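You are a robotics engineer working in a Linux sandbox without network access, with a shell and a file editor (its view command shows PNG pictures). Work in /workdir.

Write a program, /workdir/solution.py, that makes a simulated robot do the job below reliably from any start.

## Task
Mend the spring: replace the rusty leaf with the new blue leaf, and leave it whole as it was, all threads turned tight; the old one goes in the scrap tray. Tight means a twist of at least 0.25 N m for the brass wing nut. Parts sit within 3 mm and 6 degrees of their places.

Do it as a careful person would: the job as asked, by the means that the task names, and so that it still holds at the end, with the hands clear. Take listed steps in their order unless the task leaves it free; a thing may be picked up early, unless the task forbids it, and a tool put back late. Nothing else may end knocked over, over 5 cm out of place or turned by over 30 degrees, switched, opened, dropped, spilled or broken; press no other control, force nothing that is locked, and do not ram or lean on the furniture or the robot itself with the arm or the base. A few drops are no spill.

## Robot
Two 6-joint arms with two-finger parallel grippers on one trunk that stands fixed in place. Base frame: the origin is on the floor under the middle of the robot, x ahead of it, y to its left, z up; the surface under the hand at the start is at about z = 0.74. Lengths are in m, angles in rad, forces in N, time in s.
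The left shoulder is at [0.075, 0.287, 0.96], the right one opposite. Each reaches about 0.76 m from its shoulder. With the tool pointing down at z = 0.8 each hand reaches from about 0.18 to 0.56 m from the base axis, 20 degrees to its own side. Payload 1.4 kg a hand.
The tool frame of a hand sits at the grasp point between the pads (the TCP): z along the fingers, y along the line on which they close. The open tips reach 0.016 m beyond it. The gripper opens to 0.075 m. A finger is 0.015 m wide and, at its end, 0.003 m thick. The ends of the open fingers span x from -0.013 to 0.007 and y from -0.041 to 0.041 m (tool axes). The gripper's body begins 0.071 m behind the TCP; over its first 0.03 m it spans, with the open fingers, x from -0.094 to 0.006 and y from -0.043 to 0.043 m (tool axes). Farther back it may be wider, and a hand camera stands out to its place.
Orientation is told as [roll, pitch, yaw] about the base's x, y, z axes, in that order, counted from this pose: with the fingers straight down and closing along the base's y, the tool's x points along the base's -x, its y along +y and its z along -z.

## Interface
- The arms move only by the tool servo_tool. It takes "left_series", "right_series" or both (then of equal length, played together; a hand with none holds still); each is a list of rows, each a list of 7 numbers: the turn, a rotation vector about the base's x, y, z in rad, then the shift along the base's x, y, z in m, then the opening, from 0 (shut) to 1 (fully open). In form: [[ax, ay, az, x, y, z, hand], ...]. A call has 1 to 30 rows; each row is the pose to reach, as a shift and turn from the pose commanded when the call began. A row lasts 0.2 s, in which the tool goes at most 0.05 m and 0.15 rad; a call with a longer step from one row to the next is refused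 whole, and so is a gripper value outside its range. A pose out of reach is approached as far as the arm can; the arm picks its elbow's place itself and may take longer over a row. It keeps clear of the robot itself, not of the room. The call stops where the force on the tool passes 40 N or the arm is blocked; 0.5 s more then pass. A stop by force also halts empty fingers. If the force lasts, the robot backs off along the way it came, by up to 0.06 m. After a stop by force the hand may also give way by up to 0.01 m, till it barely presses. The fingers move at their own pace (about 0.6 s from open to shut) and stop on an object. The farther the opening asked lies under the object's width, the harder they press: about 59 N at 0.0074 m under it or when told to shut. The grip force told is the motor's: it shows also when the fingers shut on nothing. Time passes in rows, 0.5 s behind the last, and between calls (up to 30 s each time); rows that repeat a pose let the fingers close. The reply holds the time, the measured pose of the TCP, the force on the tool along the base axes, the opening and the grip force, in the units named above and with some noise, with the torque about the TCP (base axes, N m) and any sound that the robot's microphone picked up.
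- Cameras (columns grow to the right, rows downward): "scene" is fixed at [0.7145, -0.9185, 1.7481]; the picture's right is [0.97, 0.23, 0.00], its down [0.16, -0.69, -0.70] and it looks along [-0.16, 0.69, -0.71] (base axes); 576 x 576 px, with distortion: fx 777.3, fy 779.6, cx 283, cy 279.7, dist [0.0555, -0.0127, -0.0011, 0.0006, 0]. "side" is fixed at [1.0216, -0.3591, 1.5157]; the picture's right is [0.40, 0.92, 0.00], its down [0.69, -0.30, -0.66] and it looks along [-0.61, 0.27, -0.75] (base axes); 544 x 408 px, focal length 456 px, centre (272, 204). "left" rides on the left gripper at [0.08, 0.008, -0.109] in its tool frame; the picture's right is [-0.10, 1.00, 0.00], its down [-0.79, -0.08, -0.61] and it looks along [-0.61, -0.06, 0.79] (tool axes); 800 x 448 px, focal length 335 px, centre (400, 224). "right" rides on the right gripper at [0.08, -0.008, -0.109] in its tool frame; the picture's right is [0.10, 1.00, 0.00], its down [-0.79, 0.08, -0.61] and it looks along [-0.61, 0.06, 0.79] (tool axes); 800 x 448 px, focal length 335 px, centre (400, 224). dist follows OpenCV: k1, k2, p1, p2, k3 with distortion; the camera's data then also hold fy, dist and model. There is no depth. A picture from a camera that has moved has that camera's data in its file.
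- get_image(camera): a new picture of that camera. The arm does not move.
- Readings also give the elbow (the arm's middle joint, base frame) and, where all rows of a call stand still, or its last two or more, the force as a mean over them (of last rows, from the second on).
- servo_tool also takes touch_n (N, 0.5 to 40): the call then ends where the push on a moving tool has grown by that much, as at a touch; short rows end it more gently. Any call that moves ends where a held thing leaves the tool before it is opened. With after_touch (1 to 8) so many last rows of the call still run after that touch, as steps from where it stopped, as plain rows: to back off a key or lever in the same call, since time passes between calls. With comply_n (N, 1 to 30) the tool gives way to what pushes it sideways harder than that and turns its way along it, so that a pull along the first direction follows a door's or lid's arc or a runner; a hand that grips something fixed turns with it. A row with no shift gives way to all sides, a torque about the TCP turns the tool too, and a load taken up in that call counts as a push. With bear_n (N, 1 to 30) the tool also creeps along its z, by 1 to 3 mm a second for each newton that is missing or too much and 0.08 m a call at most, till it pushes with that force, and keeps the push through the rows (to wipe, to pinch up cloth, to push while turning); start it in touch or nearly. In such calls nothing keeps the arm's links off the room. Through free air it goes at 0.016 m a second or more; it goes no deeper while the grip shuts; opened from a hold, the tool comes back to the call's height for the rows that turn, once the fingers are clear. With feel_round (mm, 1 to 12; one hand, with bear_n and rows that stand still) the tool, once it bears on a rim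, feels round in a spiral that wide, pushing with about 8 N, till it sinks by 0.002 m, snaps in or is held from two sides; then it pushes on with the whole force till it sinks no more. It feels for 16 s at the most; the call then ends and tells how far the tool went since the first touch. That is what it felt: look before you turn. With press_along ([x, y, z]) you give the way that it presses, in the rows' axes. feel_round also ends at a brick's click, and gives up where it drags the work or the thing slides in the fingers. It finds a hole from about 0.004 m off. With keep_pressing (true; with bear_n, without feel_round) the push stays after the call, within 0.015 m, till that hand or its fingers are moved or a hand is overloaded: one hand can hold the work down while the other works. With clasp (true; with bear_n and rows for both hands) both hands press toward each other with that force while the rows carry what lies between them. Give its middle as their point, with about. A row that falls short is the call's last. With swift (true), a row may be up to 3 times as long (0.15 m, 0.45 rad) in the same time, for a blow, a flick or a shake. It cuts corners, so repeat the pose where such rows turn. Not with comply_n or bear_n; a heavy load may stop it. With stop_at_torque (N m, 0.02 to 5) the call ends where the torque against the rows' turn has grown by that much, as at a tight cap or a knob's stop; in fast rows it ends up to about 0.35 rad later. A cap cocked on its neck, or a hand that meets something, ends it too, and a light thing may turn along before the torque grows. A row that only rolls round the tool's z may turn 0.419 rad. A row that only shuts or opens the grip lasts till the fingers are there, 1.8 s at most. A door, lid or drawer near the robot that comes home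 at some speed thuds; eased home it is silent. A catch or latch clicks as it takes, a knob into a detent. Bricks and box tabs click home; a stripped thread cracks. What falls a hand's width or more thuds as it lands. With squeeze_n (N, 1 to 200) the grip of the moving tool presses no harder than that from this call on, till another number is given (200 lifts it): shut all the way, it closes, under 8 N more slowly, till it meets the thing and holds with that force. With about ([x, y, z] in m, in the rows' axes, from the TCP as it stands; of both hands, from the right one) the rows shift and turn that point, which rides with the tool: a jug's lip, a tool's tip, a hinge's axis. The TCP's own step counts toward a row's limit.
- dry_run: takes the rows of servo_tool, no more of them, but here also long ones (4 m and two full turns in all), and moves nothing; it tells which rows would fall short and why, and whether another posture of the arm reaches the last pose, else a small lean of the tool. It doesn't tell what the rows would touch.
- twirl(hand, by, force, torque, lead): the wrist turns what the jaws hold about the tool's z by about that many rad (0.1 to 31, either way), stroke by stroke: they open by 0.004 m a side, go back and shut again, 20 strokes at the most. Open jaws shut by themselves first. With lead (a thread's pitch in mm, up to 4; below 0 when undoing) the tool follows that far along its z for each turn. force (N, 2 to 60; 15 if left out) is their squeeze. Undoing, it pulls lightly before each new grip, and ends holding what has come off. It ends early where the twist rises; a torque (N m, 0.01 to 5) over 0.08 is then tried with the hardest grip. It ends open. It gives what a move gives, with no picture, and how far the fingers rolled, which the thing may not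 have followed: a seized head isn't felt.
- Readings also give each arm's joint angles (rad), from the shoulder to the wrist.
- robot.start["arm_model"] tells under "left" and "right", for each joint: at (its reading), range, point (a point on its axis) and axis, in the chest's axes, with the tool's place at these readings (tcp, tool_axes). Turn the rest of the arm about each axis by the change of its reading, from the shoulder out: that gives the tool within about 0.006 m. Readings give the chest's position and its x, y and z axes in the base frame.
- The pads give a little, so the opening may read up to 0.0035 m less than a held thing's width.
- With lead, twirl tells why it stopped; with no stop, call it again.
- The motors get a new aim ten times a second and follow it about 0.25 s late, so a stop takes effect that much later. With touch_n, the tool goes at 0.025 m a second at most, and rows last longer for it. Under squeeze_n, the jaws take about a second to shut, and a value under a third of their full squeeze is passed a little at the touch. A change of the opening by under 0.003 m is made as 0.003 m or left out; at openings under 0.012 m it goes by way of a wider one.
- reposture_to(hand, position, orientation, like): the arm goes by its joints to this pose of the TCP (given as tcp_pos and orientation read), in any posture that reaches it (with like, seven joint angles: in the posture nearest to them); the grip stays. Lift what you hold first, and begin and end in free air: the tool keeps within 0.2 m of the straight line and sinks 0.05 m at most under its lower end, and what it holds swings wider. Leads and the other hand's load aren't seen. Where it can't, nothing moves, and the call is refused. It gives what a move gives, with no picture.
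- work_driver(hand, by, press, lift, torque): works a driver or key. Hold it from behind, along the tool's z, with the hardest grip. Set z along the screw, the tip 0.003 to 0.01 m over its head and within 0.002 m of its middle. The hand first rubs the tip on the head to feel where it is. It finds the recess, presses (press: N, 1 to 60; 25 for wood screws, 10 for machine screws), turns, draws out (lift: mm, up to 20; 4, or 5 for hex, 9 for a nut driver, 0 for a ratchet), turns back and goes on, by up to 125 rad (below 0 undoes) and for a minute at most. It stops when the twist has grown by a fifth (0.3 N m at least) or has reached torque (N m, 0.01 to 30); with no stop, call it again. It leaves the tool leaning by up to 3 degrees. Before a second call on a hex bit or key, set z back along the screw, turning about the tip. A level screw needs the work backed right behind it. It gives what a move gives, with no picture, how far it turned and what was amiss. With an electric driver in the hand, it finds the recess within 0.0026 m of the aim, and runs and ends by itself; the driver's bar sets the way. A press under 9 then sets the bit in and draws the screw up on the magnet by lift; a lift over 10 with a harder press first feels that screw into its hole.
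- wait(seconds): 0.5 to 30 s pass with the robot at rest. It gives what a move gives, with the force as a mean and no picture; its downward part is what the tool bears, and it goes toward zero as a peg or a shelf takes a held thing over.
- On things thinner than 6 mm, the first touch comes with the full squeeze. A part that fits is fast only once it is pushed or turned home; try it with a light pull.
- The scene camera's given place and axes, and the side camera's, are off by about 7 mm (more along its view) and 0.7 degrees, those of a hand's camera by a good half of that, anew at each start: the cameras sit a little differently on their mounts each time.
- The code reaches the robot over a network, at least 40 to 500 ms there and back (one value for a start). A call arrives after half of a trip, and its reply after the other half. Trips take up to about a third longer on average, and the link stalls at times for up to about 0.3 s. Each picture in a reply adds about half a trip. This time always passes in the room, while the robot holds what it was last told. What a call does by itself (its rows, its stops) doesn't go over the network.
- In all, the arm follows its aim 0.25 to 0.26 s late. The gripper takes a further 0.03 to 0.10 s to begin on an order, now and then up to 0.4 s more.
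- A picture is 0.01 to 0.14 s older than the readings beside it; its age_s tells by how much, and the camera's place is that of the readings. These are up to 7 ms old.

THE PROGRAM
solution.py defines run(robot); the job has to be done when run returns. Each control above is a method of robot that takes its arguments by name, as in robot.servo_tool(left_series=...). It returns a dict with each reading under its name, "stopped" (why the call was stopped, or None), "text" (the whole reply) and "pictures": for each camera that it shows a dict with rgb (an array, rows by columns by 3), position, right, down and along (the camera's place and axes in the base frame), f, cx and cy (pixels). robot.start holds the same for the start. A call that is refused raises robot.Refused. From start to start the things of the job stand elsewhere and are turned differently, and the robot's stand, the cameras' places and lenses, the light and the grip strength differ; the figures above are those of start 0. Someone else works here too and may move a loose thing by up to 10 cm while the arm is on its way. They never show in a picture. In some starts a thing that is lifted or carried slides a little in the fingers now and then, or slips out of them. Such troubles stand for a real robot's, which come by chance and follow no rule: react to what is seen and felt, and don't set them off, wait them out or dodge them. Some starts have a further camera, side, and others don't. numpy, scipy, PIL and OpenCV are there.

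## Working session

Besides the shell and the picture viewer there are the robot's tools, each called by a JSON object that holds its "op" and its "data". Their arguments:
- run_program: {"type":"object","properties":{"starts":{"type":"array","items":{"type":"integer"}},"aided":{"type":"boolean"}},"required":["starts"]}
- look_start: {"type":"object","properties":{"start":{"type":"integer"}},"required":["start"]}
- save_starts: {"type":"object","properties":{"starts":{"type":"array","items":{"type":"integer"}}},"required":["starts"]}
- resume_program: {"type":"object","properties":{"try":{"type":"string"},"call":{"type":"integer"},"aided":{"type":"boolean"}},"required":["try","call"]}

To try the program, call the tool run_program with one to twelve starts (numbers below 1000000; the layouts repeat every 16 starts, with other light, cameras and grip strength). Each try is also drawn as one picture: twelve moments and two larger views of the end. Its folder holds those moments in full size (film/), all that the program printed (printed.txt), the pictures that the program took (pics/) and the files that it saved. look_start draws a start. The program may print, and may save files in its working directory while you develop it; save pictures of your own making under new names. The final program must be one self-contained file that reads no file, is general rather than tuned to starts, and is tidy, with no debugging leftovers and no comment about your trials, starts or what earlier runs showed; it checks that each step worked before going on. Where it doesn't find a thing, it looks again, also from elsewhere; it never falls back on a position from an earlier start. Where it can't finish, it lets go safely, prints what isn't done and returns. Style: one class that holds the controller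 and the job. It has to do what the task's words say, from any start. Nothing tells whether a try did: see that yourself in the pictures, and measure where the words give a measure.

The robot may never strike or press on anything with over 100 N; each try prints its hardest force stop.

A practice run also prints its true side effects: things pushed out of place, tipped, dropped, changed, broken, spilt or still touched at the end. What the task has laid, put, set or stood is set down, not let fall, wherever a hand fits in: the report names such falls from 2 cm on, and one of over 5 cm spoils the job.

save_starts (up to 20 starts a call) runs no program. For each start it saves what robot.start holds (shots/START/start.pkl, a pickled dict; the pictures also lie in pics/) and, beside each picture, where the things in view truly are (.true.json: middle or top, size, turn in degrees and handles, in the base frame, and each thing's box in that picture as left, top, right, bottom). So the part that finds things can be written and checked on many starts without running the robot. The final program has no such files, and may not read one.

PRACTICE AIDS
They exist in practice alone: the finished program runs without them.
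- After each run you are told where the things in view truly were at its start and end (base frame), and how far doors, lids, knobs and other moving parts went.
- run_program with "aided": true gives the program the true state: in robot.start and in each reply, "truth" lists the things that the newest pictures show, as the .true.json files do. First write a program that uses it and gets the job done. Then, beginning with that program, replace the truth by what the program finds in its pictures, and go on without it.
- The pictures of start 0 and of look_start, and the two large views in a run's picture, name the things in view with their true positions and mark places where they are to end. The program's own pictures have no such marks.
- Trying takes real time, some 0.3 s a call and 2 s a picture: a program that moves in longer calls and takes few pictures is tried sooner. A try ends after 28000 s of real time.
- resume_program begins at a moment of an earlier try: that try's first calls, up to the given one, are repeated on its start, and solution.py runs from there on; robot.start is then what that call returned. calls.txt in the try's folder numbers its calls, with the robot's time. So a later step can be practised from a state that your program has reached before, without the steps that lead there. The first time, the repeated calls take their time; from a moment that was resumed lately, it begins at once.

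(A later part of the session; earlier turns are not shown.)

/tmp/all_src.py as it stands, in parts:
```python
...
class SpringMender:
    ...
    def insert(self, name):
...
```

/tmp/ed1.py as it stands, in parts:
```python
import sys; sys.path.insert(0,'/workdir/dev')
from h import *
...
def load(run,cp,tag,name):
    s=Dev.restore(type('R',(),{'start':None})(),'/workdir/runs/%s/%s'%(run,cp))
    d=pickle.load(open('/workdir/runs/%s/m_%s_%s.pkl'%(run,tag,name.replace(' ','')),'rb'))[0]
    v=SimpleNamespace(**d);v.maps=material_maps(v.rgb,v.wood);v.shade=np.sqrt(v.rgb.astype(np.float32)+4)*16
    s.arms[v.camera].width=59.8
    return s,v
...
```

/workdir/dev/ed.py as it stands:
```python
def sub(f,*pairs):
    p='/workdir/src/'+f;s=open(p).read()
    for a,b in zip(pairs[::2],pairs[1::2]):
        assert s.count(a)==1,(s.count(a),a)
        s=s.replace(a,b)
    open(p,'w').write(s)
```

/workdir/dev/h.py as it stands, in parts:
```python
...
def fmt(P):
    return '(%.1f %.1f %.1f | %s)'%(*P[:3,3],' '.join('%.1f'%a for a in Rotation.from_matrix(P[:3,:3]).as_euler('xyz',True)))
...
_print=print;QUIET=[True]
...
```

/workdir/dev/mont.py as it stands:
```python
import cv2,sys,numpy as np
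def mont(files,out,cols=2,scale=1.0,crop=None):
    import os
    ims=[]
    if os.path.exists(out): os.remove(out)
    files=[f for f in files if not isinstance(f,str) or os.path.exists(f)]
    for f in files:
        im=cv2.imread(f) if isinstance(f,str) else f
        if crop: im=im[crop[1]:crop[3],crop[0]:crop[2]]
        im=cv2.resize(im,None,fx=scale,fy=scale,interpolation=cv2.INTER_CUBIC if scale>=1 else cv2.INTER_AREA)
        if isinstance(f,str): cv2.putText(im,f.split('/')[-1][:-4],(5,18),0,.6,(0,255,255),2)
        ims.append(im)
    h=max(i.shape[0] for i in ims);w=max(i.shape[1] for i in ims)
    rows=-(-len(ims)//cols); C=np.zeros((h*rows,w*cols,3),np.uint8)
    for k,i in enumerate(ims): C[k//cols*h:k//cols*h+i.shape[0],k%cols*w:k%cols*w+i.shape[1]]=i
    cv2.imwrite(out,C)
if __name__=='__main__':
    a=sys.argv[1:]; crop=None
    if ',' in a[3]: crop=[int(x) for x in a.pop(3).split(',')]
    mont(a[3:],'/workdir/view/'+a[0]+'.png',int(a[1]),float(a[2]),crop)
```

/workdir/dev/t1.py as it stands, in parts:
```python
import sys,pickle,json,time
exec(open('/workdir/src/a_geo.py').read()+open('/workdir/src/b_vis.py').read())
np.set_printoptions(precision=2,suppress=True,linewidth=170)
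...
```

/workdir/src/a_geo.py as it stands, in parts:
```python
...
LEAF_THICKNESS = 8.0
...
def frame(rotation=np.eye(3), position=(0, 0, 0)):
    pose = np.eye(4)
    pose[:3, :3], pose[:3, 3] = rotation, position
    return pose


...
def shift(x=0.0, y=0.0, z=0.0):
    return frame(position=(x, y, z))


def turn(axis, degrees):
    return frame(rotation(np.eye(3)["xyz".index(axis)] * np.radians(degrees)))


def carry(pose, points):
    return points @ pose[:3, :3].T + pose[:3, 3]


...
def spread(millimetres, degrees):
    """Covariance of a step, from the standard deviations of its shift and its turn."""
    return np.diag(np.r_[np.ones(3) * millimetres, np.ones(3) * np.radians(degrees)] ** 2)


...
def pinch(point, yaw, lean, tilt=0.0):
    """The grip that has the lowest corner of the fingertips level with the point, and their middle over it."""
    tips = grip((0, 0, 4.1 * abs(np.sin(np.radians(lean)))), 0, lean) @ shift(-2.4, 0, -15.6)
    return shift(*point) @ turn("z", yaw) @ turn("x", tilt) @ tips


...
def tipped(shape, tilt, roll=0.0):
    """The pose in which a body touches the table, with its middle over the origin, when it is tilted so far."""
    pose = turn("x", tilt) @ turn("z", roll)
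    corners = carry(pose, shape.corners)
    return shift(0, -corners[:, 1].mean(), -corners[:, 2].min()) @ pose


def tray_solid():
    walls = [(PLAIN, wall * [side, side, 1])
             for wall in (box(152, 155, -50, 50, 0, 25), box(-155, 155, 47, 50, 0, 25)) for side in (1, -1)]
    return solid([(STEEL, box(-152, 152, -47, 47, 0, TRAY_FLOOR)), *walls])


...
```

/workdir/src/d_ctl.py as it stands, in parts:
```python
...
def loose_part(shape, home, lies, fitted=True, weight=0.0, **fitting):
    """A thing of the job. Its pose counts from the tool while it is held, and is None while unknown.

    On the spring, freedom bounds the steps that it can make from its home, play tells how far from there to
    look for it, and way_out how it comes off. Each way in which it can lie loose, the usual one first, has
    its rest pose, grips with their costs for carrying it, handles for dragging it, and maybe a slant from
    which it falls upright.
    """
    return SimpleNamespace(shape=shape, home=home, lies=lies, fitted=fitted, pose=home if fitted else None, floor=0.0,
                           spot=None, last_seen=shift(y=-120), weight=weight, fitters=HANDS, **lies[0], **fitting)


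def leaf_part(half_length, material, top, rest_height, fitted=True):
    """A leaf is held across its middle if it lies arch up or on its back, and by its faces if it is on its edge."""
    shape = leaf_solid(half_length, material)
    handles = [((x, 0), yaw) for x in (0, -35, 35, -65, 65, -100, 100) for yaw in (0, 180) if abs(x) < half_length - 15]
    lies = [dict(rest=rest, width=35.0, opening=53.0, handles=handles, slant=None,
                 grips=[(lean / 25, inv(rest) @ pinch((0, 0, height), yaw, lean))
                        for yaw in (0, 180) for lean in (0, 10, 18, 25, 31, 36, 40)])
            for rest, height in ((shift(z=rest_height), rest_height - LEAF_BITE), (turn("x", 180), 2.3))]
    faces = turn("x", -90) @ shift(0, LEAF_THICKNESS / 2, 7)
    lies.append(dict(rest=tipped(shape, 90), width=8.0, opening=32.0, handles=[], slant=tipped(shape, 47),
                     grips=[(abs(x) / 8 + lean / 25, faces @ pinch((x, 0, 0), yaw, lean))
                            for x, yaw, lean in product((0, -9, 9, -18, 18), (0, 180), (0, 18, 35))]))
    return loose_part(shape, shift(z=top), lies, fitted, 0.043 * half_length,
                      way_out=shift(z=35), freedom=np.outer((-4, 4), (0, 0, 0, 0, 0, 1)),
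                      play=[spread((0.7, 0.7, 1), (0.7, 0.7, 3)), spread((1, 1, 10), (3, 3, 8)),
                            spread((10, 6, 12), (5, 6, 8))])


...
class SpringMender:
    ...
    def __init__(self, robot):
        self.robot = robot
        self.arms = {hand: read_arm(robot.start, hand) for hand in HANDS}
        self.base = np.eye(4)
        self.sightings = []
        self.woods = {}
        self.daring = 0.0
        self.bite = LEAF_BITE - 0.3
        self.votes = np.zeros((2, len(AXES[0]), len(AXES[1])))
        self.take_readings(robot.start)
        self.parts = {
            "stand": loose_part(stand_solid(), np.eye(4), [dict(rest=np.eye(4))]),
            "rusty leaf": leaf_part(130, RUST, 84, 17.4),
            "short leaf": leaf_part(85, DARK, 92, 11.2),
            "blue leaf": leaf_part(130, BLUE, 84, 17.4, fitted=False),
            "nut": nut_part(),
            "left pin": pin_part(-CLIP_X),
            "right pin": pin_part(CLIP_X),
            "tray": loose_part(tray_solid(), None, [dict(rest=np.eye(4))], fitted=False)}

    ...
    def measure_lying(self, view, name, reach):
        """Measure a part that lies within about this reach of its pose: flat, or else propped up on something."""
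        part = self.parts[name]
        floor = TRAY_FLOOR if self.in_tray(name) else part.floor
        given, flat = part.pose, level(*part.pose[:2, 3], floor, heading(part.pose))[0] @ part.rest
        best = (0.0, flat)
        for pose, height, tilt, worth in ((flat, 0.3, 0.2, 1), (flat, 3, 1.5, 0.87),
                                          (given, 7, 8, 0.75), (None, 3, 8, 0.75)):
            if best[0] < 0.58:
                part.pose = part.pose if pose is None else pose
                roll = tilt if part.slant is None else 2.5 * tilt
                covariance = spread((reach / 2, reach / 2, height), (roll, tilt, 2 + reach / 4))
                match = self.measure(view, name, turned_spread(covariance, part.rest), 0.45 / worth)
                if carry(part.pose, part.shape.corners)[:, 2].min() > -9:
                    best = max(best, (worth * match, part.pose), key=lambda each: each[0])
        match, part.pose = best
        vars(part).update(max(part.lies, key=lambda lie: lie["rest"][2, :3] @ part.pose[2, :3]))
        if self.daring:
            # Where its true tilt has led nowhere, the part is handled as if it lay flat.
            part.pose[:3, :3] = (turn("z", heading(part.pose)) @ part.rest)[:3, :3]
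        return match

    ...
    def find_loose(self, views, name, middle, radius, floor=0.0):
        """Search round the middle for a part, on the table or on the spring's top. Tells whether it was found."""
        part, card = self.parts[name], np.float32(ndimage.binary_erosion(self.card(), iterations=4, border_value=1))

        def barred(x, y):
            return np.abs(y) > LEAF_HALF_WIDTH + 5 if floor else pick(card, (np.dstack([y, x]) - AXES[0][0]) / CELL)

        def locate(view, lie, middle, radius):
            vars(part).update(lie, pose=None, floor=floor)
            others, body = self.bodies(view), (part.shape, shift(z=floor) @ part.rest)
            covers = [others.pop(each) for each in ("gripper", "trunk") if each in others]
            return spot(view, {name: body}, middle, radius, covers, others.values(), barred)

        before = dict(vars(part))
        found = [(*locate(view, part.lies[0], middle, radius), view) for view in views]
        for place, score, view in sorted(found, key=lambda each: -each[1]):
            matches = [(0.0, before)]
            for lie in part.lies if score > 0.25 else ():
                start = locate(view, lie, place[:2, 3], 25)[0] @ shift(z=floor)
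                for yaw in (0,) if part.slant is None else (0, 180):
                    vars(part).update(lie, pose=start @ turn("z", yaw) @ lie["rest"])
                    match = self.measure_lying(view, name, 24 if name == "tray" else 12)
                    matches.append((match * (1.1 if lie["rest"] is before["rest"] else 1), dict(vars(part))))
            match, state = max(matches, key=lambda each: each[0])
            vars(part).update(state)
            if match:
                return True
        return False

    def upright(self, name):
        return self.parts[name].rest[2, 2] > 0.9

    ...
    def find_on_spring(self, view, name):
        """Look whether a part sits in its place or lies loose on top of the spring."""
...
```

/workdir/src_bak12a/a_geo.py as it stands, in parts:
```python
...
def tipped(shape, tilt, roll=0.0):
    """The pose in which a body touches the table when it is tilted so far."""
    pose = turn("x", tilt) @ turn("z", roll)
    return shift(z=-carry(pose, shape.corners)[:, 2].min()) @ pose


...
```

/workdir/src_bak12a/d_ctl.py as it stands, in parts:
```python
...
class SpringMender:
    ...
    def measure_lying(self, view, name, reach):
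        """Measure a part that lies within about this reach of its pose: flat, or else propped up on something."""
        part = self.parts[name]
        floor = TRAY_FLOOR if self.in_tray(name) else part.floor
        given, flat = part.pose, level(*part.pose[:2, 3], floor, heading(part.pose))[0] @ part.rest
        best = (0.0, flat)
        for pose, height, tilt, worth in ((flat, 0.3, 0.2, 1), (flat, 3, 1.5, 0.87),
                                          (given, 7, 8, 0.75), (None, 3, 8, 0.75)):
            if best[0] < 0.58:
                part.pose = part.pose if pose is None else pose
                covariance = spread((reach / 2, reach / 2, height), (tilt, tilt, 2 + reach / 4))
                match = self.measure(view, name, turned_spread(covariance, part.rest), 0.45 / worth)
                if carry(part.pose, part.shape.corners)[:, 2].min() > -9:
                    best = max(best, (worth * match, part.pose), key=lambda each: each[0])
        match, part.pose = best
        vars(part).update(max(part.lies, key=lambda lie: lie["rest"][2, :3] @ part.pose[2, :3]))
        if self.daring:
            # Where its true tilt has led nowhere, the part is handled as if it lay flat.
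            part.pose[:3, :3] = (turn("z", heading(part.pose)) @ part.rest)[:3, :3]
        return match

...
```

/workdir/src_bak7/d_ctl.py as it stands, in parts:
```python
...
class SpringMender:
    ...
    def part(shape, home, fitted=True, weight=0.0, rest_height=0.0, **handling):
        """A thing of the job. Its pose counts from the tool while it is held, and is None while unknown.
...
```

```bash
cd /workdir; cat > /tmp/e.py <<'E'
import sys; sys.path.insert(0,'/workdir/dev')
from ed import sub
sub('d_ctl.py','''loose_part(tray_solid(), None, [dict(rest=np.eye(4))], fitted=False)}''','''loose_part(tray_solid(), None, [dict(rest=np.eye(4), slant=None)], fitted=False)}''')
E
python3 /tmp/e.py; cd /tmp; python3 ed1.py
```

```text
061_start1015 230_left False False 0.0 35.0 None 7s
061_start1015 236_left True True 0.0 35.0 (0.8 0.4 111.2 | 8.5 1.5 3.5) 1s
    meas rusty leaf 0.35 (0.8 0.4 111.2 | 8.5 1.5 3.5)
061_start1015 242_left True False 76.0 8.0 (34.8 -1.7 88.0 | 108.3 -2.1 -167.6) 6s
    meas rusty leaf 0.51 (34.8 -1.7 88.0 | 108.3 -2.1 -167.6)
061_start1013 252_left True False 76.0 8.0 (-13.8 -16.3 93.2 | 90.0 -0.0 -2.9) 5s
    meas rusty leaf 0.71 (-13.8 -16.3 93.2 | 90.0 -0.0 -2.9)
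061_start1013 254_left True False 76.0 8.0 (-7.6 -15.4 93.2 | 89.8 0.0 -2.3) 5s
    meas rusty leaf 0.63 (-7.6 -15.4 93.2 | 89.8 0.0 -2.3)
061_start1013 258_left True False 76.0 8.0 (-13.9 -15.6 93.3 | 90.3 -0.3 -2.9) 5s
    meas rusty leaf 0.72 (-13.9 -15.6 93.3 | 90.3 -0.3 -2.9)
061_start1013 271_left True False 76.0 8.0 (-14.1 -15.2 93.0 | 89.6 -0.1 -3.0) 5s
    meas rusty leaf 0.84 (-14.1 -15.2 93.0 | 89.6 -0.1 -3.0)
```

```bash
cd /tmp; cat > ed3.py <<'E'
from ed1 import *
from ed1 import _print
for run,cp,tag in [('061_start1015','cp_r228.pkl','230_left'),('061_start1015','cp_r240.pkl','242_left')]:
    s,v=load(run,cp,tag,'rusty leaf');open('log.txt','w')
    r=s.find_on_spring(v,'rusty leaf')
    L=open('log.txt').read().split('\n')
    _print(tag)
    for a,b in zip(L[::2],L[1::2]): _print(a[18:],'|',b[20:])
E
python3 ed3.py
```

```text
230_left
usty leaf n 498 score 0.66 agree 0.20 [-0.3 0.7 1.6 | 0.78 -0.27 -1.80] 0.3s | 0.00 (0.0 0.0 84.0 | 0.0 0.0 -0.4) 
usty leaf n 448 score 0.73 agree 0.23 [1.7 0.2 6.5 | 9.12 -6.84 -3.15] 0.3s | 0.00 (0.0 0.0 84.0 | 0.0 0.0 -0.4) 
usty leaf n 550 score 0.84 agree 0.33 [7.8 -28.9 22.7 | 13.14 -5.12 4.26] 0.3s | 0.00 (0.0 0.0 84.0 | 0.0 0.0 -0.4) 
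usty leaf n 528 score 0.66 agree 0.20 [-10.5 -9.7 -0.2 | 0.03 -0.02 -5.03] 0.3s | 0.00 (29.4 3.3 93.4 | 0.0 0.0 -172.0) 
usty leaf n 550 score 0.67 agree 0.20 [-8.7 -6.0 2.4 | 0.28 0.44 -5.39] 0.3s | 0.00 (29.4 3.3 93.4 | 0.0 0.0 -172.0) 
usty leaf n 474 score 0.78 agree 0.32 [-6.4 11.9 -2.9 | -17.45 -19.26 14.48] 0.3s | 0.00 (29.4 3.3 93.4 | 0.0 0.0 -172.0) 
usty leaf n 460 score 0.78 agree 0.39 [-5.6 12.8 -2.7 | -11.74 -19.02 15.30] 0.3s | 0.00 (29.4 3.3 93.4 | 0.0 0.0 -172.0) 
usty leaf n 519 score 0.70 agree 0.25 [-14.0 2.3 -0.4 | -0.43 0.04 1.15] 0.3s | 0.00 (29.4 13.0 76.0 | 180.0 0.0 -172.0) 
usty leaf n 492 score 0.71 agree 0.32 [-13.9 2.2 -0.2 | -6.04 0.57 -0.04] 0.3s | 0.00 (29.4 13.0 76.0 | 180.0 0.0 -172.0) 
usty leaf n 554 score 0.81 agree 0.40 [-4.9 -20.0 -12.0 | -24.72 4.00 -6.03] 0.3s | 0.00 (29.4 13.0 76.0 | 180.0 0.0 -172.0) 
usty leaf n 475 score 0.80 agree 0.51 [-8.7 -16.0 -8.9 | -34.68 3.91 -4.21] 0.3s | 0.00 (29.4 13.0 76.0 | 180.0 0.0 -172.0) 
usty leaf n 585 score 0.81 agree 0.27 [-2.6 -0.1 -5.1 | 0.29 -0.36 -0.26] 0.3s | 0.00 (31.0 -1.6 93.3 | 90.0 0.0 -172.0) 
usty leaf n 559 score 0.85 agree 0.42 [-0.6 0.1 -8.4 | 15.31 2.52 1.22] 0.3s | 0.00 (31.0 -1.6 93.3 | 90.0 0.0 -172.0) 
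usty leaf n 566 score 0.80 agree 0.23 [-6.4 -14.1 -11.6 | 3.55 -0.70 12.30] 0.3s | 0.00 (31.8 -7.3 93.3 | 90.0 0.0 -172.0) 
usty leaf n 603 score 0.81 agree 0.23 [-6.9 -4.5 -22.1 | -0.43 0.62 13.41] 0.3s | 0.00 (31.8 -7.3 93.3 | 90.0 0.0 -172.0) 
usty leaf n 615 score 0.79 agree 0.21 [-3.8 -0.1 20.0 | -1.35 -11.61 -0.11] 0.3s | 0.00 (34.2 -24.5 93.3 | 90.0 0.0 8.0) 
usty leaf n 597 score 0.79 agree 0.26 [-1.2 -7.1 11.1 | -3.05 -6.91 -3.48] 0.3s | 0.00 (34.2 -24.5 93.3 | 90.0 0.0 8.0) 
usty leaf n 452 score 0.81 agree 0.24 [1.0 -13.1 8.8 | -21.26 -0.47 -9.43] 0.3s | 0.00 (33.4 -18.8 93.3 | 90.0 0.0 8.0) 
usty leaf n 618 score 0.80 agree 0.25 [-2.3 -4.8 17.8 | -13.09 -8.02 -3.41] 0.3s | 0.00 (33.4 -18.8 93.3 | 90.0 0.0 8.0) 
242_left
usty leaf n 382 score 0.72 agree 0.19 [-0.4 2.5 4.5 | 0.39 0.71 -1.74] 0.2s | 0.00 (0.0 0.0 84.0 | 0.0 0.0 3.4) 
usty leaf n 427 score 0.79 agree 0.30 [-1.1 -0.8 10.7 | 1.97 -2.98 -1.38] 0.2s | 0.00 (0.0 0.0 84.0 | 0.0 0.0 3.4) 
usty leaf n 415 score 0.80 agree 0.26 [0.3 -2.4 9.8 | 5.83 -1.88 0.81] 0.2s | 0.00 (0.0 0.0 84.0 | 0.0 0.0 3.4) 
usty leaf n 458 score 0.63 agree 0.29 [-2.6 20.1 -0.1 | -0.01 -0.06 1.81] 0.2s | 0.00 (29.4 6.5 93.4 | 0.0 0.0 -172.0) 
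usty leaf n 425 score 0.65 agree 0.31 [-6.5 16.1 -3.5 | -0.22 -1.10 1.23] 0.2s | 0.00 (29.4 6.5 93.4 | 0.0 0.0 -172.0) 
usty leaf n 425 score 0.74 agree 0.48 [-4.4 17.8 0.8 | -34.92 -7.52 5.90] 0.2s | 0.00 (29.4 6.5 93.4 | 0.0 0.0 -172.0) 
usty leaf n 324 score 0.76 agree 0.60 [-5.8 19.6 1.8 | -40.11 -0.82 1.25] 0.2s | 0.00 (29.4 6.5 93.4 | 0.0 0.0 -172.0) 
usty leaf n 424 score 0.69 agree 0.20 [-3.1 -1.3 -0.1 | -0.05 -0.06 1.09] 0.2s | 0.00 (35.9 19.6 76.0 | 180.0 0.0 -172.0) 
usty leaf n 396 score 0.72 agree 0.22 [-2.3 -1.9 0.0 | -2.60 2.94 -4.08] 0.2s | 0.00 (35.9 19.6 76.0 | 180.0 0.0 -172.0) 
usty leaf n 337 score 0.74 agree 0.31 [-2.6 -1.5 -0.2 | -16.67 3.08 -3.35] 0.2s | 0.00 (35.9 19.6 76.0 | 180.0 0.0 -172.0) 
usty leaf n 346 score 0.74 agree 0.30 [-2.6 -1.4 -0.2 | -16.28 3.01 -3.46] 0.2s | 0.00 (35.9 19.6 76.0 | 180.0 0.0 -172.0) 
usty leaf n 495 score 0.77 agree 0.35 [-2.3 0.0 -3.9 | 0.63 0.99 0.06] 0.2s | 0.00 (31.0 -4.9 93.3 | 90.0 0.0 -172.0) 
usty leaf n 306 score 0.82 agree 0.63 [-4.2 -5.3 2.6 | 18.40 4.71 1.43] 0.2s | 0.51 (34.8 -1.7 88.0 | 108.3 -2.1 -167.6) 
usty leaf n 492 score 0.78 agree 0.32 [-4.7 -15.5 -8.6 | -0.34 -1.50 12.17] 0.3s | 0.00 (31.8 -10.6 93.3 | 90.0 0.0 -172.0) 
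usty leaf n 520 score 0.77 agree 0.29 [-2.8 -10.5 -14.5 | -3.06 -2.73 11.55] 0.3s | 0.00 (31.8 -10.6 93.3 | 90.0 0.0 -172.0) 
usty leaf n 545 score 0.74 agree 0.27 [0.3 -0.2 19.3 | 0.88 -8.01 -0.25] 0.3s | 0.00 (34.2 -27.8 93.3 | 90.0 0.0 8.0) 
usty leaf n 523 score 0.76 agree 0.32 [-1.3 -6.8 10.0 | -3.04 -7.05 -2.26] 0.3s | 0.00 (34.2 -27.8 93.3 | 90.0 0.0 8.0) 
usty leaf n 497 score 0.72 agree 0.28 [5.6 -6.7 15.2 | -26.22 2.20 -9.80] 0.3s | 0.00 (33.4 -22.1 93.3 | 90.0 0.0 8.0) 
usty leaf n 532 score 0.73 agree 0.24 [3.9 -3.1 20.4 | -25.80 -2.37 -8.05] 0.3s | 0.00 (33.4 -22.1 93.3 | 90.0 0.0 8.0) 
```

```bash
cd /workdir; cat > /tmp/e.py <<'E'
import sys; sys.path.insert(0,'/workdir/dev')
from ed import sub
sub('a_geo.py','''    """The pose in which a body touches the table, with its middle over the origin, when it is tilted so far."""
    pose = turn("x", tilt) @ turn("z", roll)
    corners = carry(pose, shape.corners)
    return shift(0, -corners[:, 1].mean(), -corners[:, 2].min()) @ pose
''','''    """The pose in which a body touches the table when it is tilted so far."""
    pose = turn("x", tilt) @ turn("z", roll)
    return shift(z=-carry(pose, shape.corners)[:, 2].min()) @ pose
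''')
sub('d_ctl.py','''    faces = turn("x", -90) @ shift(0, LEAF_THICKNESS / 2, 7)
    lies.append(dict(rest=tipped(shape, 90), width=8.0, opening=32.0, handles=[], slant=tipped(shape, 47),
                     grips=[(abs(x) / 8 + lean / 25, faces @ pinch((x, 0, 0), yaw, lean))
''','''    core = shift(z=-LEAF_THICKNESS / 2)
    lies.append(dict(rest=tipped(shape, 90), width=8.0, opening=32.0, handles=[], slant=tipped(shape, 47),
                     likenesses=[core @ turn("y", yaw) @ turn("x", roll) @ inv(core)
                                 for yaw in (0, 180) for roll in (0, -32, 32)],
                     grips=[(abs(x) / 8 + lean / 25, core @ turn("x", -90) @ pinch((x, 0, 7), yaw, lean))
''','''                roll = tilt if part.slant is None else 2.5 * tilt
                covariance = spread((reach / 2, reach / 2, height), (roll, tilt, 2 + reach / 4))
''','''                covariance = spread((reach / 2, reach / 2, height), (tilt, tilt, 2 + reach / 4))
''','''                start = locate(view, lie, place[:2, 3], 25)[0] @ shift(z=floor)
                for yaw in (0,) if part.slant is None else (0, 180):
                    vars(part).update(lie, pose=start @ turn("z", yaw) @ lie["rest"])
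''','''                pose = locate(view, lie, place[:2, 3], 25)[0] @ shift(z=floor) @ lie["rest"]
                for likeness in lie.get("likenesses", [np.eye(4)]):
                    vars(part).update(lie, pose=pose @ likeness)
''','''dict(rest=np.eye(4), slant=None)], fitted=False)}''','''dict(rest=np.eye(4))], fitted=False)}''',
'''    its rest pose, grips with their costs for carrying it, handles for dragging it, and maybe a slant from
    which it falls upright.
''','''    its rest pose, grips with their costs for carrying it, handles for dragging it, and maybe a slant from
    which it falls upright and likenesses, turns after which it looks much the same.
''')
E
python3 /tmp/e.py; cd /tmp; python3 ed1.py
```

```text
061_start1015 230_left True False 76.0 8.0 (34.9 -14.0 94.9 | 58.0 1.7 11.5) 11s
    meas rusty leaf 0.70 (33.8 -5.8 89.6 | 121.8 -2.8 -166.7)
    meas rusty leaf 0.70 (34.8 -3.4 87.3 | 126.2 -1.9 -168.1)
    meas rusty leaf 0.70 (34.8 -3.3 87.2 | 126.2 -2.2 -167.7)
    meas rusty leaf 0.87 (34.9 -14.0 94.9 | 58.0 1.7 11.5)
061_start1015 236_left True True 0.0 35.0 (0.8 0.4 111.2 | 8.5 1.5 3.5) 1s
    meas rusty leaf 0.35 (0.8 0.4 111.2 | 8.5 1.5 3.5)
061_start1015 242_left True False 76.0 8.0 (34.6 -14.0 94.5 | 58.2 1.4 11.3) 10s
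    meas rusty leaf 0.61 (33.8 -1.6 87.1 | 119.7 -5.1 -162.1)
    meas rusty leaf 0.59 (33.7 -1.0 85.4 | 127.0 -5.2 -163.2)
    meas rusty leaf 0.42 (35.2 -14.9 93.1 | 79.5 0.9 12.1)
    meas rusty leaf 0.77 (34.6 -13.9 94.4 | 58.4 1.5 11.4)
    meas rusty leaf 0.86 (34.6 -14.0 94.5 | 58.2 1.4 11.3)
061_start1013 252_left True False 76.0 8.0 (-13.8 -16.3 93.2 | 90.0 -0.0 -2.9) 9s
    meas rusty leaf 0.35 (-13.7 -8.0 93.4 | 89.9 -0.4 177.3)
    meas rusty leaf 0.37 (-13.6 -7.2 92.9 | 90.0 -1.6 179.3)
    meas rusty leaf 0.33 (-13.7 -7.4 92.9 | 89.9 -0.4 179.5)
    meas rusty leaf 0.33 (-13.7 -7.4 92.9 | 89.9 -0.4 179.5)
    meas rusty leaf 0.73 (-13.8 -16.3 93.2 | 90.0 -0.0 -2.9)
    meas rusty leaf 0.73 (-13.8 -16.3 93.2 | 90.0 -0.0 -2.9)
    meas rusty leaf 0.73 (-13.8 -16.3 93.2 | 90.0 -0.0 -2.9)
061_start1013 254_left True False 76.0 8.0 (-7.2 -15.6 93.1 | 90.0 0.0 -2.4) 8s
    meas rusty leaf 0.65 (-7.2 -15.6 93.1 | 90.0 0.0 -2.4)
    meas rusty leaf 0.64 (-7.6 -15.4 93.1 | 89.9 0.0 -2.4)
    meas rusty leaf 0.64 (-7.6 -15.4 93.1 | 89.9 0.0 -2.4)
    meas rusty leaf 0.41 (-5.4 -10.2 93.4 | 89.9 0.1 171.5)
    meas rusty leaf 0.37 (-6.1 -9.4 93.4 | 90.0 0.1 172.6)
    meas rusty leaf 0.37 (-6.1 -9.4 93.4 | 90.0 0.1 172.6)
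061_start1013 258_left True False 76.0 8.0 (-13.9 -15.6 93.3 | 90.1 -0.3 -2.9) 8s
    meas rusty leaf 0.76 (-13.9 -15.6 93.3 | 90.1 -0.3 -2.9)
    meas rusty leaf 0.77 (-13.9 -15.6 93.3 | 90.1 -0.3 -2.9)
    meas rusty leaf 0.77 (-13.9 -15.6 93.3 | 90.1 -0.3 -2.9)
061_start1013 271_left True False 76.0 8.0 (-14.0 -15.2 93.0 | 89.9 -0.1 -3.0) 11s
    meas rusty leaf 0.88 (-14.0 -15.2 93.0 | 89.9 -0.1 -3.0)
    meas rusty leaf 0.87 (-14.0 -15.2 93.0 | 89.9 -0.1 -3.0)
    meas rusty leaf 0.87 (-14.0 -15.2 93.0 | 89.9 -0.1 -3.0)
    meas rusty leaf 0.40 (-12.9 -6.9 93.0 | 90.0 0.2 175.0)
    meas rusty leaf 0.40 (-12.9 -6.9 93.0 | 90.0 0.2 175.0)
```

{"op": "resume_program", "data": {"try": "061_start1013", "call": 250}}

```text
start 1013: the program ran to its end; ended at 931 s after 95 calls; force stops 0; side effects: none; picture: runs/063_start1013/film.png
truly, at the start (base frame, m): long black leaf middle [0.4, 0.117, 0.804], turned -45.0 degrees; blue leaf middle [0.277, 0.191, 0.749], turned 37.0 degrees; short black leaf middle [0.4, 0.117, 0.826], turned -45.0 degrees; red clip pin middle [0.318, 0.188, 0.824], turned -45.0 degrees; red clip pin middle [0.471, 0.036, 0.824], turned -45.0 degrees; brass wing nut middle [0.4, 0.117, 0.844], turned -45.0 degrees; rusty leaf middle [0.4, 0.117, 0.815], turned -45.0 degrees; scrap top [0.426, -0.066, 0.744], turned 144.0 degrees; scrap tray middle [0.426, -0.066, 0.752], turned 144.0 degrees; leaflet middle [0.524, 0.385, 0.873], turned -43.0 degrees
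truly, at the end (base frame, m): long black leaf middle [0.4, 0.117, 0.804], turned -45.0 degrees; blue leaf middle [0.358, 0.293, 0.749], turned 126.0 degrees; short black leaf middle [0.501, 0.181, 0.746], turned -60.0 degrees; red clip pin middle [0.231, 0.032, 0.747], turned -175.0 degrees; red clip pin middle [0.456, -0.197, 0.747], turned -119.0 degrees; brass wing nut middle [0.264, 0.083, 0.752], turned -75.0 degrees; rusty leaf middle [0.427, -0.067, 0.753], turned -32.0 degrees; scrap top [0.426, -0.066, 0.744], turned 144.0 degrees; scrap tray middle [0.426, -0.066, 0.752], turned 144.0 degrees; leaflet middle [0.524, 0.385, 0.873], turned -43.0 degrees
[#319 the tray is not where it was] 6:#345 t=930 real=196
```

{"op": "resume_program", "data": {"try": "061_start1015", "call": 228}}

```text
start 1015: the program ran to its end; ended at 683 s after 29 calls; force stops 0; side effects: none; picture: runs/064_start1015/film.png
truly, at the start (base frame, m): long black leaf middle [0.435, 0.152, 0.804], turned -45.0 degrees; blue leaf middle [0.343, 0.187, 0.749], turned -132.0 degrees; short black leaf middle [0.435, 0.152, 0.826], turned -45.0 degrees; red clip pin middle [0.354, 0.224, 0.824], turned -45.0 degrees; red clip pin middle [0.507, 0.071, 0.824], turned -45.0 degrees; brass wing nut middle [0.435, 0.152, 0.844], turned -45.0 degrees; rusty leaf middle [0.435, 0.152, 0.815], turned -45.0 degrees; scrap top [0.53, -0.134, 0.744], turned -45.0 degrees; scrap tray middle [0.53, -0.134, 0.752], turned -45.0 degrees; leaflet middle [0.613, 0.339, 0.873], turned -46.0 degrees
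truly, at the end (base frame, m): long black leaf middle [0.435, 0.152, 0.804], turned -45.0 degrees; blue leaf middle [0.272, 0.142, 0.749], turned -63.0 degrees; short black leaf middle [0.481, 0.239, 0.746], turned -45.0 degrees; red clip pin middle [0.388, 0.097, 0.747], turned -121.0 degrees; red clip pin middle [0.367, -0.014, 0.747], turned -45.0 degrees; brass wing nut middle [0.39, 0.048, 0.752], turned -31.0 degrees; rusty leaf middle [0.433, 0.097, 0.802], turned -7.0 degrees; scrap top [0.53, -0.134, 0.744], turned -45.0 degrees; scrap tray middle [0.53, -0.134, 0.752], turned -45.0 degrees; leaflet middle [0.613, 0.339, 0.873], turned -46.0 degrees
[#244 stopped in row 5 (left hand): the held thing left the tool; the commanded pose is now the ] [#252 the rusty leaf is not where it was] 6:#257 t=683 real=129
```

```bash
cd /workdir; grep -v "    fit" runs/063_start1013/log.txt | grep -v " 0.00 (" | grep -v -e '^ *File' -e '^    [a-z~^ ]*[~^]' | cut -c1-150 | awk '!/ off \[/ || NR<45' | head -90
```

```text
=== step 6 take off the rusty leaf
  #251 t680 l -> (9 -91 165) off [-0.4 -0.7 -1.5 | -0.03 -0.00 -0.04] F [-1.  2. -0.] M [-0.02  0.01 -0.03] w 59.8  
    meas rusty leaf 0.36 (-16.7 -7.2 93.2 | 90.0 -0.1 176.6) 
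    meas rusty leaf 0.35 (-13.7 -8.0 93.4 | 90.0 -0.4 176.5) 
    meas rusty leaf 0.36 (-13.8 -9.8 94.5 | 89.4 -2.6 -179.3) 
    meas rusty leaf 0.35 (-13.7 -8.0 93.4 | 90.0 -0.4 176.5) 
    meas rusty leaf 0.36 (-13.8 -9.8 94.5 | 89.4 -2.6 -179.3) 
    meas rusty leaf 0.72 (-13.8 -16.3 93.2 | 90.0 0.0 -2.8) 
    meas rusty leaf 0.71 (-13.8 -16.3 93.2 | 90.0 0.1 -2.8) 
    meas rusty leaf 0.71 (-13.8 -16.3 93.2 | 90.0 0.1 -2.8) 
  #253 t705 l -> (-29 -12 186) off [-1.2 -0.9 0.2 | -0.23 0.18 0.09] F [-2. -2.  0.] M [0.01 0.04 0.04] w 31.7  
    meas rusty leaf 0.93 (-21.3 -15.1 93.3 | 89.9 -0.0 -3.4) 
  #255 t709 l -> (-37 -10 140) off [0.7 0.8 0.4 | 0.10 -0.42 0.09] F [ 1. -1.  1.] M [0.06 0.01 0.03] w 31.7  
    meas rusty leaf 0.71 (-24.9 -14.6 93.5 | 90.2 -0.2 -3.5) 
  #257 t715 l -> (-22 -11 186) off [-1.2 0.8 -0.2 | 0.10 0.07 -0.05] F [-4. -0. -1.] M [-0.01 -0.06 -0.04] w 31.7  
    meas rusty leaf 0.77 (-13.6 -15.5 93.4 | 90.3 -0.1 -3.0) 
  #259 t720 l -> (-29 -11 186) off [0.8 -0.2 -2.2 | -0.07 0.08 0.10] F [4. 1. 0.] M [0.02 0.02 0.  ] w 31.7  
    meas rusty leaf 0.78 (-12.9 -15.8 93.3 | 89.9 -0.0 -2.9) 
  #261 t724 l -> (-28 -11 140) off [1.4 0.1 1.7 | 0.09 -0.22 -0.05] F [0. 0. 1.] M [0.02 0.02 0.01] w 31.7  
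    meas rusty leaf 0.76 (-14.8 -15.1 93.4 | 90.4 -0.1 -3.0) 
  #263 t727 l -> (-30 -10 116) off [1.1 0.1 1.3 | -0.03 -0.15 -0.03] F [-0.  0.  2.] M [-0.05  0.02 -0.01] w 31.7  
  #264 t729 l -> (-30 -10 116) off [0.3 -0.1 -0.4 | -0.02 -0.03 -0.04] F [ 0. -0.  2.] M [-0.04  0.    0.02] w 31.7  
  #265 open left 0 -> 7.9 f 56
  #266 t734 l -> (-30 -11 150) off [-1.0 0.6 -1.9 | 0.15 0.26 0.10] F [ 1.  0. -7.] M [-0.01  0.04  0.02] w 7.9  
  #267 t740 l -> (245 86 61) off [-4.8 -3.0 -2.4 | -1.01 1.83 0.04] F [ 0. -1. -4.] M [-0.13  0.07 -0.02] w 7.9  
    meas rusty leaf 0.91 (234.5 103.8 39.2 | 50.3 -0.6 121.2) in hand (-17.5 -3.9 20.2 | -90.9 1.3 179.5)
  #269 t744 l -> (246 85 47) off [-3.0 -2.0 -0.2 | -0.93 1.18 -0.01] F [-3. -1. -3.] M [-0.13  0.07  0.07] w 7.9  
  #270 t745 l -> (246 85 40) off [-4.4 -1.9 -3.3 | -0.76 1.71 -0.18] F [ 2. -0. -4.] M [-0.2   0.09  0.01] w 7.9  
  #271 t747 l -> (246 85 34) off [-2.0 -1.2 -0.4 | -0.20 0.97 -0.30] F [-1. -1.  2.] M [-0.    0.13  0.03] w 7.9  
  #272 t749 l -> (244 84 34) off [-0.0 -0.1 -0.1 | 0.00 0.00 -0.00] F [-5. -2.  2.] M [0.02 0.02 0.11] w 7.9  
  #273 open left 32 -> 32.0 f 1
  #274 t752 l -> (225 74 49) off [1.2 1.1 0.2 | 0.19 -0.12 -0.01] F [5. 2. 0.] M [-0.01  0.02 -0.03] w 31.7  
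    meas rusty leaf 0.78 (235.6 94.2 16.7 | -0.1 -0.1 -61.5) 
    meas rusty leaf 0.36 (236.1 91.1 15.7 | 91.6 3.7 115.8) 
  #276 t775 l -> (-264 91 262) off [0.6 1.3 0.1 | 0.67 -0.46 -0.11] F [2. 2. 1.] M [ 0.04 -0.    0.02] w 31.7  
  #277 t781 r -> (287 -1 89) off [-1.2 0.0 -0.2 | -0.08 -0.03 0.31] F [-5. -6.  1.] M [ 0.01 -0.04 -0.09] w 45.0  
    meas rusty leaf 0.89 (244.2 97.2 17.3 | -0.1 -0.2 -62.1) 
  #279 t784 r -> (295 2 43) off [-0.1 0.3 2.5 | -0.04 -0.07 -0.01] F [-3. -4.  2.] M [-0.01  0.04  0.03] w 45.0  
    meas rusty leaf 0.72 (245.2 97.0 17.4 | 0.0 -0.1 -62.2) 
  #281 t791 r -> (296 1 89) off [-0.5 -0.6 -5.9 | -0.66 0.25 0.19] F [ 3.  5. -1.] M [-0.01 -0.04  0.01] w 45.0  
    meas rusty leaf 0.84 (244.7 97.1 17.4 | -0.1 -0.2 -62.2) 
  #283 t795 r -> (295 1 43) off [1.2 1.8 4.6 | 0.44 -0.22 -0.08] F [0. 0. 2.] M [-0.04  0.01  0.  ] w 45.0  
  #284 t796 r -> (295 1 43) off [0.1 -0.0 -1.4 | 0.04 0.02 -0.05] F [1. 4. 0.] M [-0.04  0.03  0.03] w 45.0  
    meas rusty leaf 0.76 (244.7 97.4 17.3 | 0.0 -0.0 -62.2) 
  #291 open right 0 -> 34.6 f 56
  #296 open right 45 -> 44.6 f 0
    meas rusty leaf 0.78 (380.6 -65.3 17.4 | 0.1 -0.6 -111.4) 
    meas rusty leaf 0.96 (379.8 -63.3 17.2 | 0.0 0.1 -111.2) 
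    meas rusty leaf 0.89 (379.3 -63.0 17.2 | 0.0 0.1 -111.1) 
  #304 open right 0 -> 34.9 f 56
    meas rusty leaf 0.88 (157.8 -110.3 63.7 | -0.5 -0.7 -171.4) in hand (-1.6 -0.1 10.2 | -178.9 39.9 0.3)
  #317 open right 53 -> 52.9 f 0
    meas rusty leaf 0.95 (377.8 -73.4 17.1 | -0.0 0.2 -105.2) 
!! #319 Traceback (most recent call last):
    try: action()
    print('=== step',k,title);step();s.checkpoint(str(k+1));_print('%d:#%d'%(k,s.robot.n),end=' ');s.dump()
    require(False, "the tray is not where it was")
    raise RuntimeError(trouble)
RuntimeError: the tray is not where it was

Trouble: the tray is not where it was
== checkpoint r321 call 321
=== step 6 take off the rusty leaf
    meas tray 0.53 (147.0 -110.3 -0.9 | -0.1 -0.1 8.7) 
    meas tray 0.56 (146.9 -109.6 -2.0 | 0.1 -0.4 8.6) 
    meas tray 0.58 (146.7 -109.7 -1.9 | -0.0 -0.5 8.6) 
    meas tray 0.58 (146.7 -109.7 -1.8 | 0.0 -0.5 8.6) 
    meas rusty leaf 0.87 (377.0 -71.4 17.2 | 0.0 0.0 -104.7) 
    meas rusty leaf 0.86 (376.4 -71.0 16.9 | 0.1 0.1 -105.0) 
  #329 open right 0 -> 34.9 f 55
    meas rusty leaf 0.94 (146.3 -109.5 64.9 | -0.8 0.3 -167.2) in hand (-0.5 -0.1 8.2 | 179.7 25.0 0.2)
    meas tray 0.63 (147.5 -111.5 -1.0 | -0.0 0.4 9.1) 
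  #343 open right 53 -> 52.9 f 0
    meas rusty leaf 0.92 (148.1 -111.4 20.9 | 0.1 -0.0 -166.7) 
== checkpoint 7 call 345
The spring is mended.
```

```bash
cd /workdir; grep -v "    fit" runs/064_start1015/log.txt | grep -v " 0.00 (" | grep -v -e '^ *File' -e '^    [a-z~^ ]*[~^]' | cut -c1-190 | head -70; ls runs/064_start1015/ov_* runs/063_start1013/ov_* | xargs -n1 basename | tr '\n' ' '
```

```text
=== step 6 take off the rusty leaf
  #229 t568 l -> (47 -91 165) off [2.7 0.4 1.7 | 0.06 -0.46 0.08] F [2. 0. 2.] M [-0.03  0.04 -0.02] w 59.8  
    meas rusty leaf 0.67 (34.9 -3.3 87.9 | 122.1 -2.8 -166.8) 
    meas rusty leaf 0.69 (34.8 -3.4 87.3 | 126.3 -2.0 -168.0) 
    meas rusty leaf 0.69 (34.8 -3.4 87.2 | 126.4 -2.0 -168.0) 
    meas rusty leaf 0.87 (34.9 -14.0 94.9 | 58.0 1.7 11.5) 
  #231 t588 l -> (30 1 183) off [-0.3 0.3 0.8 | 0.21 -0.18 0.15] F [-4. -4. -1.] M [ 0.08 -0.03  0.01] w 31.8  
    meas rusty leaf 0.54 (70.5 -2.9 101.0 | 60.5 17.6 5.4) 
    meas rusty leaf 0.57 (74.9 -1.8 100.3 | 60.3 16.1 6.6) 
    meas rusty leaf 0.41 (58.8 -1.7 93.4 | 90.1 -0.0 14.2) 
    meas rusty leaf 0.43 (63.4 -0.2 93.4 | 90.1 -0.0 14.8) 
    meas rusty leaf 0.43 (63.4 -0.2 93.4 | 90.1 -0.0 14.8) 
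    meas rusty leaf 0.54 (71.1 3.0 84.1 | 116.8 -3.5 15.1) 
  #233 t601 l -> (60 3 187) off [1.4 -0.5 -0.9 | -0.05 0.06 0.04] F [5. 2. 1.] M [-0.03  0.05 -0.02] w 31.8  
    meas rusty leaf 0.57 (78.7 3.7 93.3 | 89.6 -0.1 12.8) 
    meas rusty leaf 0.62 (71.5 1.9 95.1 | 89.3 -2.2 12.5) 
  #235 t606 l -> (75 7 187) off [0.8 -0.4 0.7 | -0.11 -0.26 0.03] F [-6. -2. -2.] M [ 0.03 -0.02  0.01] w 31.8  
    meas rusty leaf 0.56 (77.1 3.1 93.3 | 88.9 0.0 12.4) 
  #237 t609 l -> (74 7 141) off [-0.5 0.3 1.4 | 0.19 -0.19 -0.07] F [-1. -0.  1.] M [-0.01  0.04  0.04] w 31.8  
    meas rusty leaf 0.42 (81.7 3.7 93.3 | 89.3 0.0 12.7) 
    meas rusty leaf 0.52 (77.1 3.1 93.2 | 86.1 -2.6 13.0) 
  #239 t612 l -> (72 8 117) off [-1.0 -0.4 -1.3 | -0.30 0.29 0.02] F [ 4.  0. -1.] M [0.04 0.03 0.  ] w 31.8  
  #240 t614 l -> (72 8 117) off [-0.8 -0.1 -1.3 | -0.02 0.26 0.01] F [ 1. -0. -1.] M [-0.05 -0.01  0.02] w 31.8  
  #241 t615 l -> (72 8 117) off [1.1 0.8 -0.7 | 0.10 -0.12 0.01] F [-3. -2. -2.] M [ 0.02 -0.01  0.04] w 31.8  
  #242 open left 0 -> 7.7 f 56
  #243 t619 l -> (76 4 156) off [2.7 0.3 1.2 | 0.09 -0.46 -0.16] F [ 2.  0. -7.] M [ 0.07 -0.23  0.03] w 7.7  
  #244 t621 l -> (-327 82 66) off [374.2 -33.4 125.8 | 36.66 6.94 -2.11] F [-1. -1. -1.] M [-0.04 -0.06  0.03] w 0.0 stopped in row 5 (left hand): the held thing left the tool; the commanded
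!! #244 Traceback (most recent call last):
    try: action()
    print('=== step',k,title);step();s.checkpoint(str(k+1));_print('%d:#%d'%(k,s.robot.n),end=' ');s.dump()
    hand, goal = self.fetch(name)
    self.lay(hand, goal)
    self.travel(hand, self.aim_held(hand, shift(z=25) @ goal))
    self.move(hand, *self.route(hand, goal), goal, tolerance=tolerance)
    self.press(hand, *(goals[-1:] if misses else goals), stride=stride)
    require(not stop, stop)
    raise RuntimeError(trouble)
RuntimeError: stopped in row 5 (left hand): the held thing left the tool; the commanded pose is now the measured one

Trouble: stopped in row 5 (left hand): the held thing left the tool; the commanded pose is now the measured one
  #246 t624 l -> (47 48 191) off [0.0 0.0 -0.0 | 0.00 -0.00 0.00] F [ 0. -1. -0.] M [-0.01 -0.02  0.01] w 0.0  
  #247 open left 32 -> 31.8 f 0
== checkpoint r247 call 247
=== step 6 take off the rusty leaf
  #248 t631 l -> (26 65 187) off [-1.5 1.8 -0.7 | 0.03 0.29 -0.04] F [-5. -4. -1.] M [ 0.02 -0.02 -0.04] w 59.8  
    meas rusty leaf 0.47 (77.4 -13.5 90.9 | -13.5 0.5 -142.5) 
    meas rusty leaf 0.53 (45.7 -13.4 94.7 | 93.5 1.3 -143.0) 
  #250 t644 l -> (-260 43 261) off [-0.9 0.0 0.2 | 0.33 -0.05 0.12] F [3. 3. 3.] M [-0.05  0.01  0.06] w 59.8  
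  #251 t651 r -> (72 -20 168) off [0.5 0.7 -0.1 | 0.12 0.23 0.12] F [-0.  1.  0.] M [-0.06 -0.01 -0.01] w 52.8  
!! #252 Traceback (most recent call last):
    try: action()
    print('=== step',k,title);step();s.checkpoint(str(k+1));_print('%d:#%d'%(k,s.robot.n),end=' ');s.dump()
    hand, goal = self.fetch(name)
    hand, goal = self.grasp(name, lambda: self.plan_pick(name, self.destinations(name)))
    self.sight(hand, name, 30)
    require(seen, f"the {name} is not where it was")
    raise RuntimeError(trouble)
RuntimeError: the rusty leaf is not where it was

Trouble: the rusty leaf is not where it was
== checkpoint r253 call 253
=== step 6 take off the rusty leaf
  #254 t664 r -> (77 -109 165) off [1.5 -0.0 -1.2 | -0.03 0.08 0.29] F [-1.  4.  1.] M [ 0.01 -0.02  0.  ] w 59.8  
    meas rusty leaf 0.58 (22.0 -2.5 23.6 | 16.3 6.0 61.5) 
    meas rusty leaf 0.57 (26.4 -0.7 27.3 | 16.9 3.5 59.5) 
    meas rusty leaf 0.55 (13.9 -1.4 25.9 | 43.8 1.7 67.3) 
  #256 t683 r -> (121 -96 134) off [0.4 1.0 0.1 | -0.12 0.16 0.18] F [1. 1. 1.] M [-0.04  0.01  0.01] w 59.8  
== checkpoint 7 call 257
The spring is mended.
ov_252_left.jpg ov_254_left.jpg ov_256_left.jpg ov_258_left.jpg ov_260_left.jpg ov_262_left.jpg ov_268_left.jpg ov_275_left.jpg ov_278_right.jpg ov_280_right.jpg ov_282_right.jpg ov_285_right.jpg ov_298_right.jpg ov_300_right.jpg ov_302_right.jpg ov_307_right.jpg ov_319_right.jpg ov_323_right.jpg ov_325_right.jpg ov_327_right.jpg ov_332_right.jpg ov_345_right.jpg ov_230_left.jpg ov_232_left.jpg ov_234_left.jpg ov_236_left.jpg ov_238_left.jpg ov_249_left.jpg ov_252_right.jpg ov_255_right.jpg ov_257_right.jpg 
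```

```bash
cd /tmp; cat > ed4.py <<'E'
from ed1 import *
from ed1 import _print
for tag in ('232_left','234_left','236_left','238_left'):
  for reach in (6,12):
    s,v=load('064_start1015','../061_start1015/cp_r228.pkl',tag,'rusty leaf');open('log.txt','w');s.arms['left'].width=31.8
    p=s.parts['rusty leaf'];vars(p).update(p.lies[2],floor=76.0,fitted=False,pose=shift(34.9,-14,94.9)@frame(Rotation.from_euler('xyz',(58,1.7,11.5),True).as_matrix()))
    r=s.measure_lying(v,'rusty leaf',reach)
    _print(tag,reach,'%.2f'%r,fmt(p.pose))
    L=open('log.txt').read().split('\n')
    if reach==6:
      for a,b in zip(L[::2],L[1::2]): _print('    ',a[26:],'|',b[20:])
E
python3 ed4.py; cd /workdir;  python3 dev/mont.py e17 2 0.6 runs/064_start1015/ov_232_left.jpg runs/064_start1015/ov_238_left.jpg runs/064_start1015/ov_255_right.jpg runs/063_start1013/ov_307_right.jpg
```

```text
232_left 6 0.51 (36.0 -11.8 97.1 | 58.5 -0.6 12.1)
     f n 305 score 0.88 agree 0.46 [1.5 0.0 -6.5 | 0.21 1.51 -0.00] 0.2s | 0.41 (35.0 -7.4 93.3 | 90.2 -0.0 13.0) 
     f n 284 score 0.88 agree 0.44 [-0.5 -2.2 -6.0 | 2.69 2.34 2.33] 0.2s | 0.00 (34.9 -14.0 93.3 | 90.0 0.0 11.5) 
     f n 390 score 0.81 agree 0.84 [1.5 2.9 -0.5 | 0.49 -0.72 2.23] 0.2s | 0.68 (36.0 -11.8 97.1 | 58.5 -0.6 12.1) 
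     f n 390 score 0.79 agree 0.84 [0.2 -0.2 -0.0 | -0.00 -0.00 0.03] 0.2s | 0.67 (36.3 -11.8 96.9 | 58.5 -0.6 12.1) 
232_left 12 0.51 (36.1 -12.5 95.3 | 58.4 -0.9 12.1)
234_left 6 0.63 (35.9 -13.2 92.5 | 57.9 0.1 11.4)
     f n 253 score 0.81 agree 0.58 [2.8 0.0 -8.1 | -0.41 -0.09 0.03] 0.1s | 0.47 (36.1 -5.5 93.3 | 89.6 -0.0 11.4) 
     f n 280 score 0.83 agree 0.54 [11.2 10.0 -8.1 | -0.89 0.34 6.38] 0.2s | 0.44 (44.3 -3.9 103.3 | 89.1 -6.4 11.9) 
     f n 315 score 0.98 agree 0.85 [1.2 -1.7 -1.8 | -0.06 -0.96 1.33] 0.2s | 0.84 (35.9 -13.2 92.5 | 57.9 0.1 11.4) 
234_left 12 0.63 (36.0 -13.2 92.3 | 57.9 0.0 11.4)
236_left 6 0.61 (33.4 -13.6 92.1 | 57.9 -1.0 11.3)
     f n 491 score 0.73 agree 0.68 [12.2 0.1 -8.1 | -0.76 -0.92 0.04] 0.2s | 0.50 (45.2 -3.7 93.4 | 89.2 -0.0 10.6) 
     f n 285 score 0.74 agree 0.57 [3.5 1.0 -8.0 | 1.29 -1.91 -0.00] 0.2s | 0.43 (36.8 -5.5 94.3 | 91.3 0.0 9.6) 
     f n 274 score 0.99 agree 0.82 [-1.4 -2.0 -2.1 | -0.05 -1.58 2.15] 0.2s | 0.82 (33.4 -13.6 92.1 | 57.9 -1.0 11.3) 
236_left 12 0.62 (33.6 -13.5 91.9 | 57.9 -0.9 11.3)
238_left 6 0.67 (36.3 -13.2 90.9 | 57.4 0.2 11.5)
     f n 410 score 0.63 agree 0.27 [2.4 -0.0 6.1 | -0.03 7.51 -0.02] 0.2s | 0.00 (34.9 -14.0 93.3 | 90.0 0.0 11.5) 
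     f n 448 score 0.69 agree 0.32 [-0.5 -1.3 8.7 | -4.28 5.85 0.02] 0.2s | 0.00 (34.9 -14.0 93.3 | 90.0 0.0 11.5) 
     f n 375 score 0.98 agree 0.91 [1.6 -3.1 -2.5 | -0.58 -0.78 1.27] 0.2s | 0.89 (36.3 -13.2 90.9 | 57.4 0.2 11.5) 
238_left 12 0.66 (36.6 -13.2 90.4 | 57.4 0.1 11.5)
```

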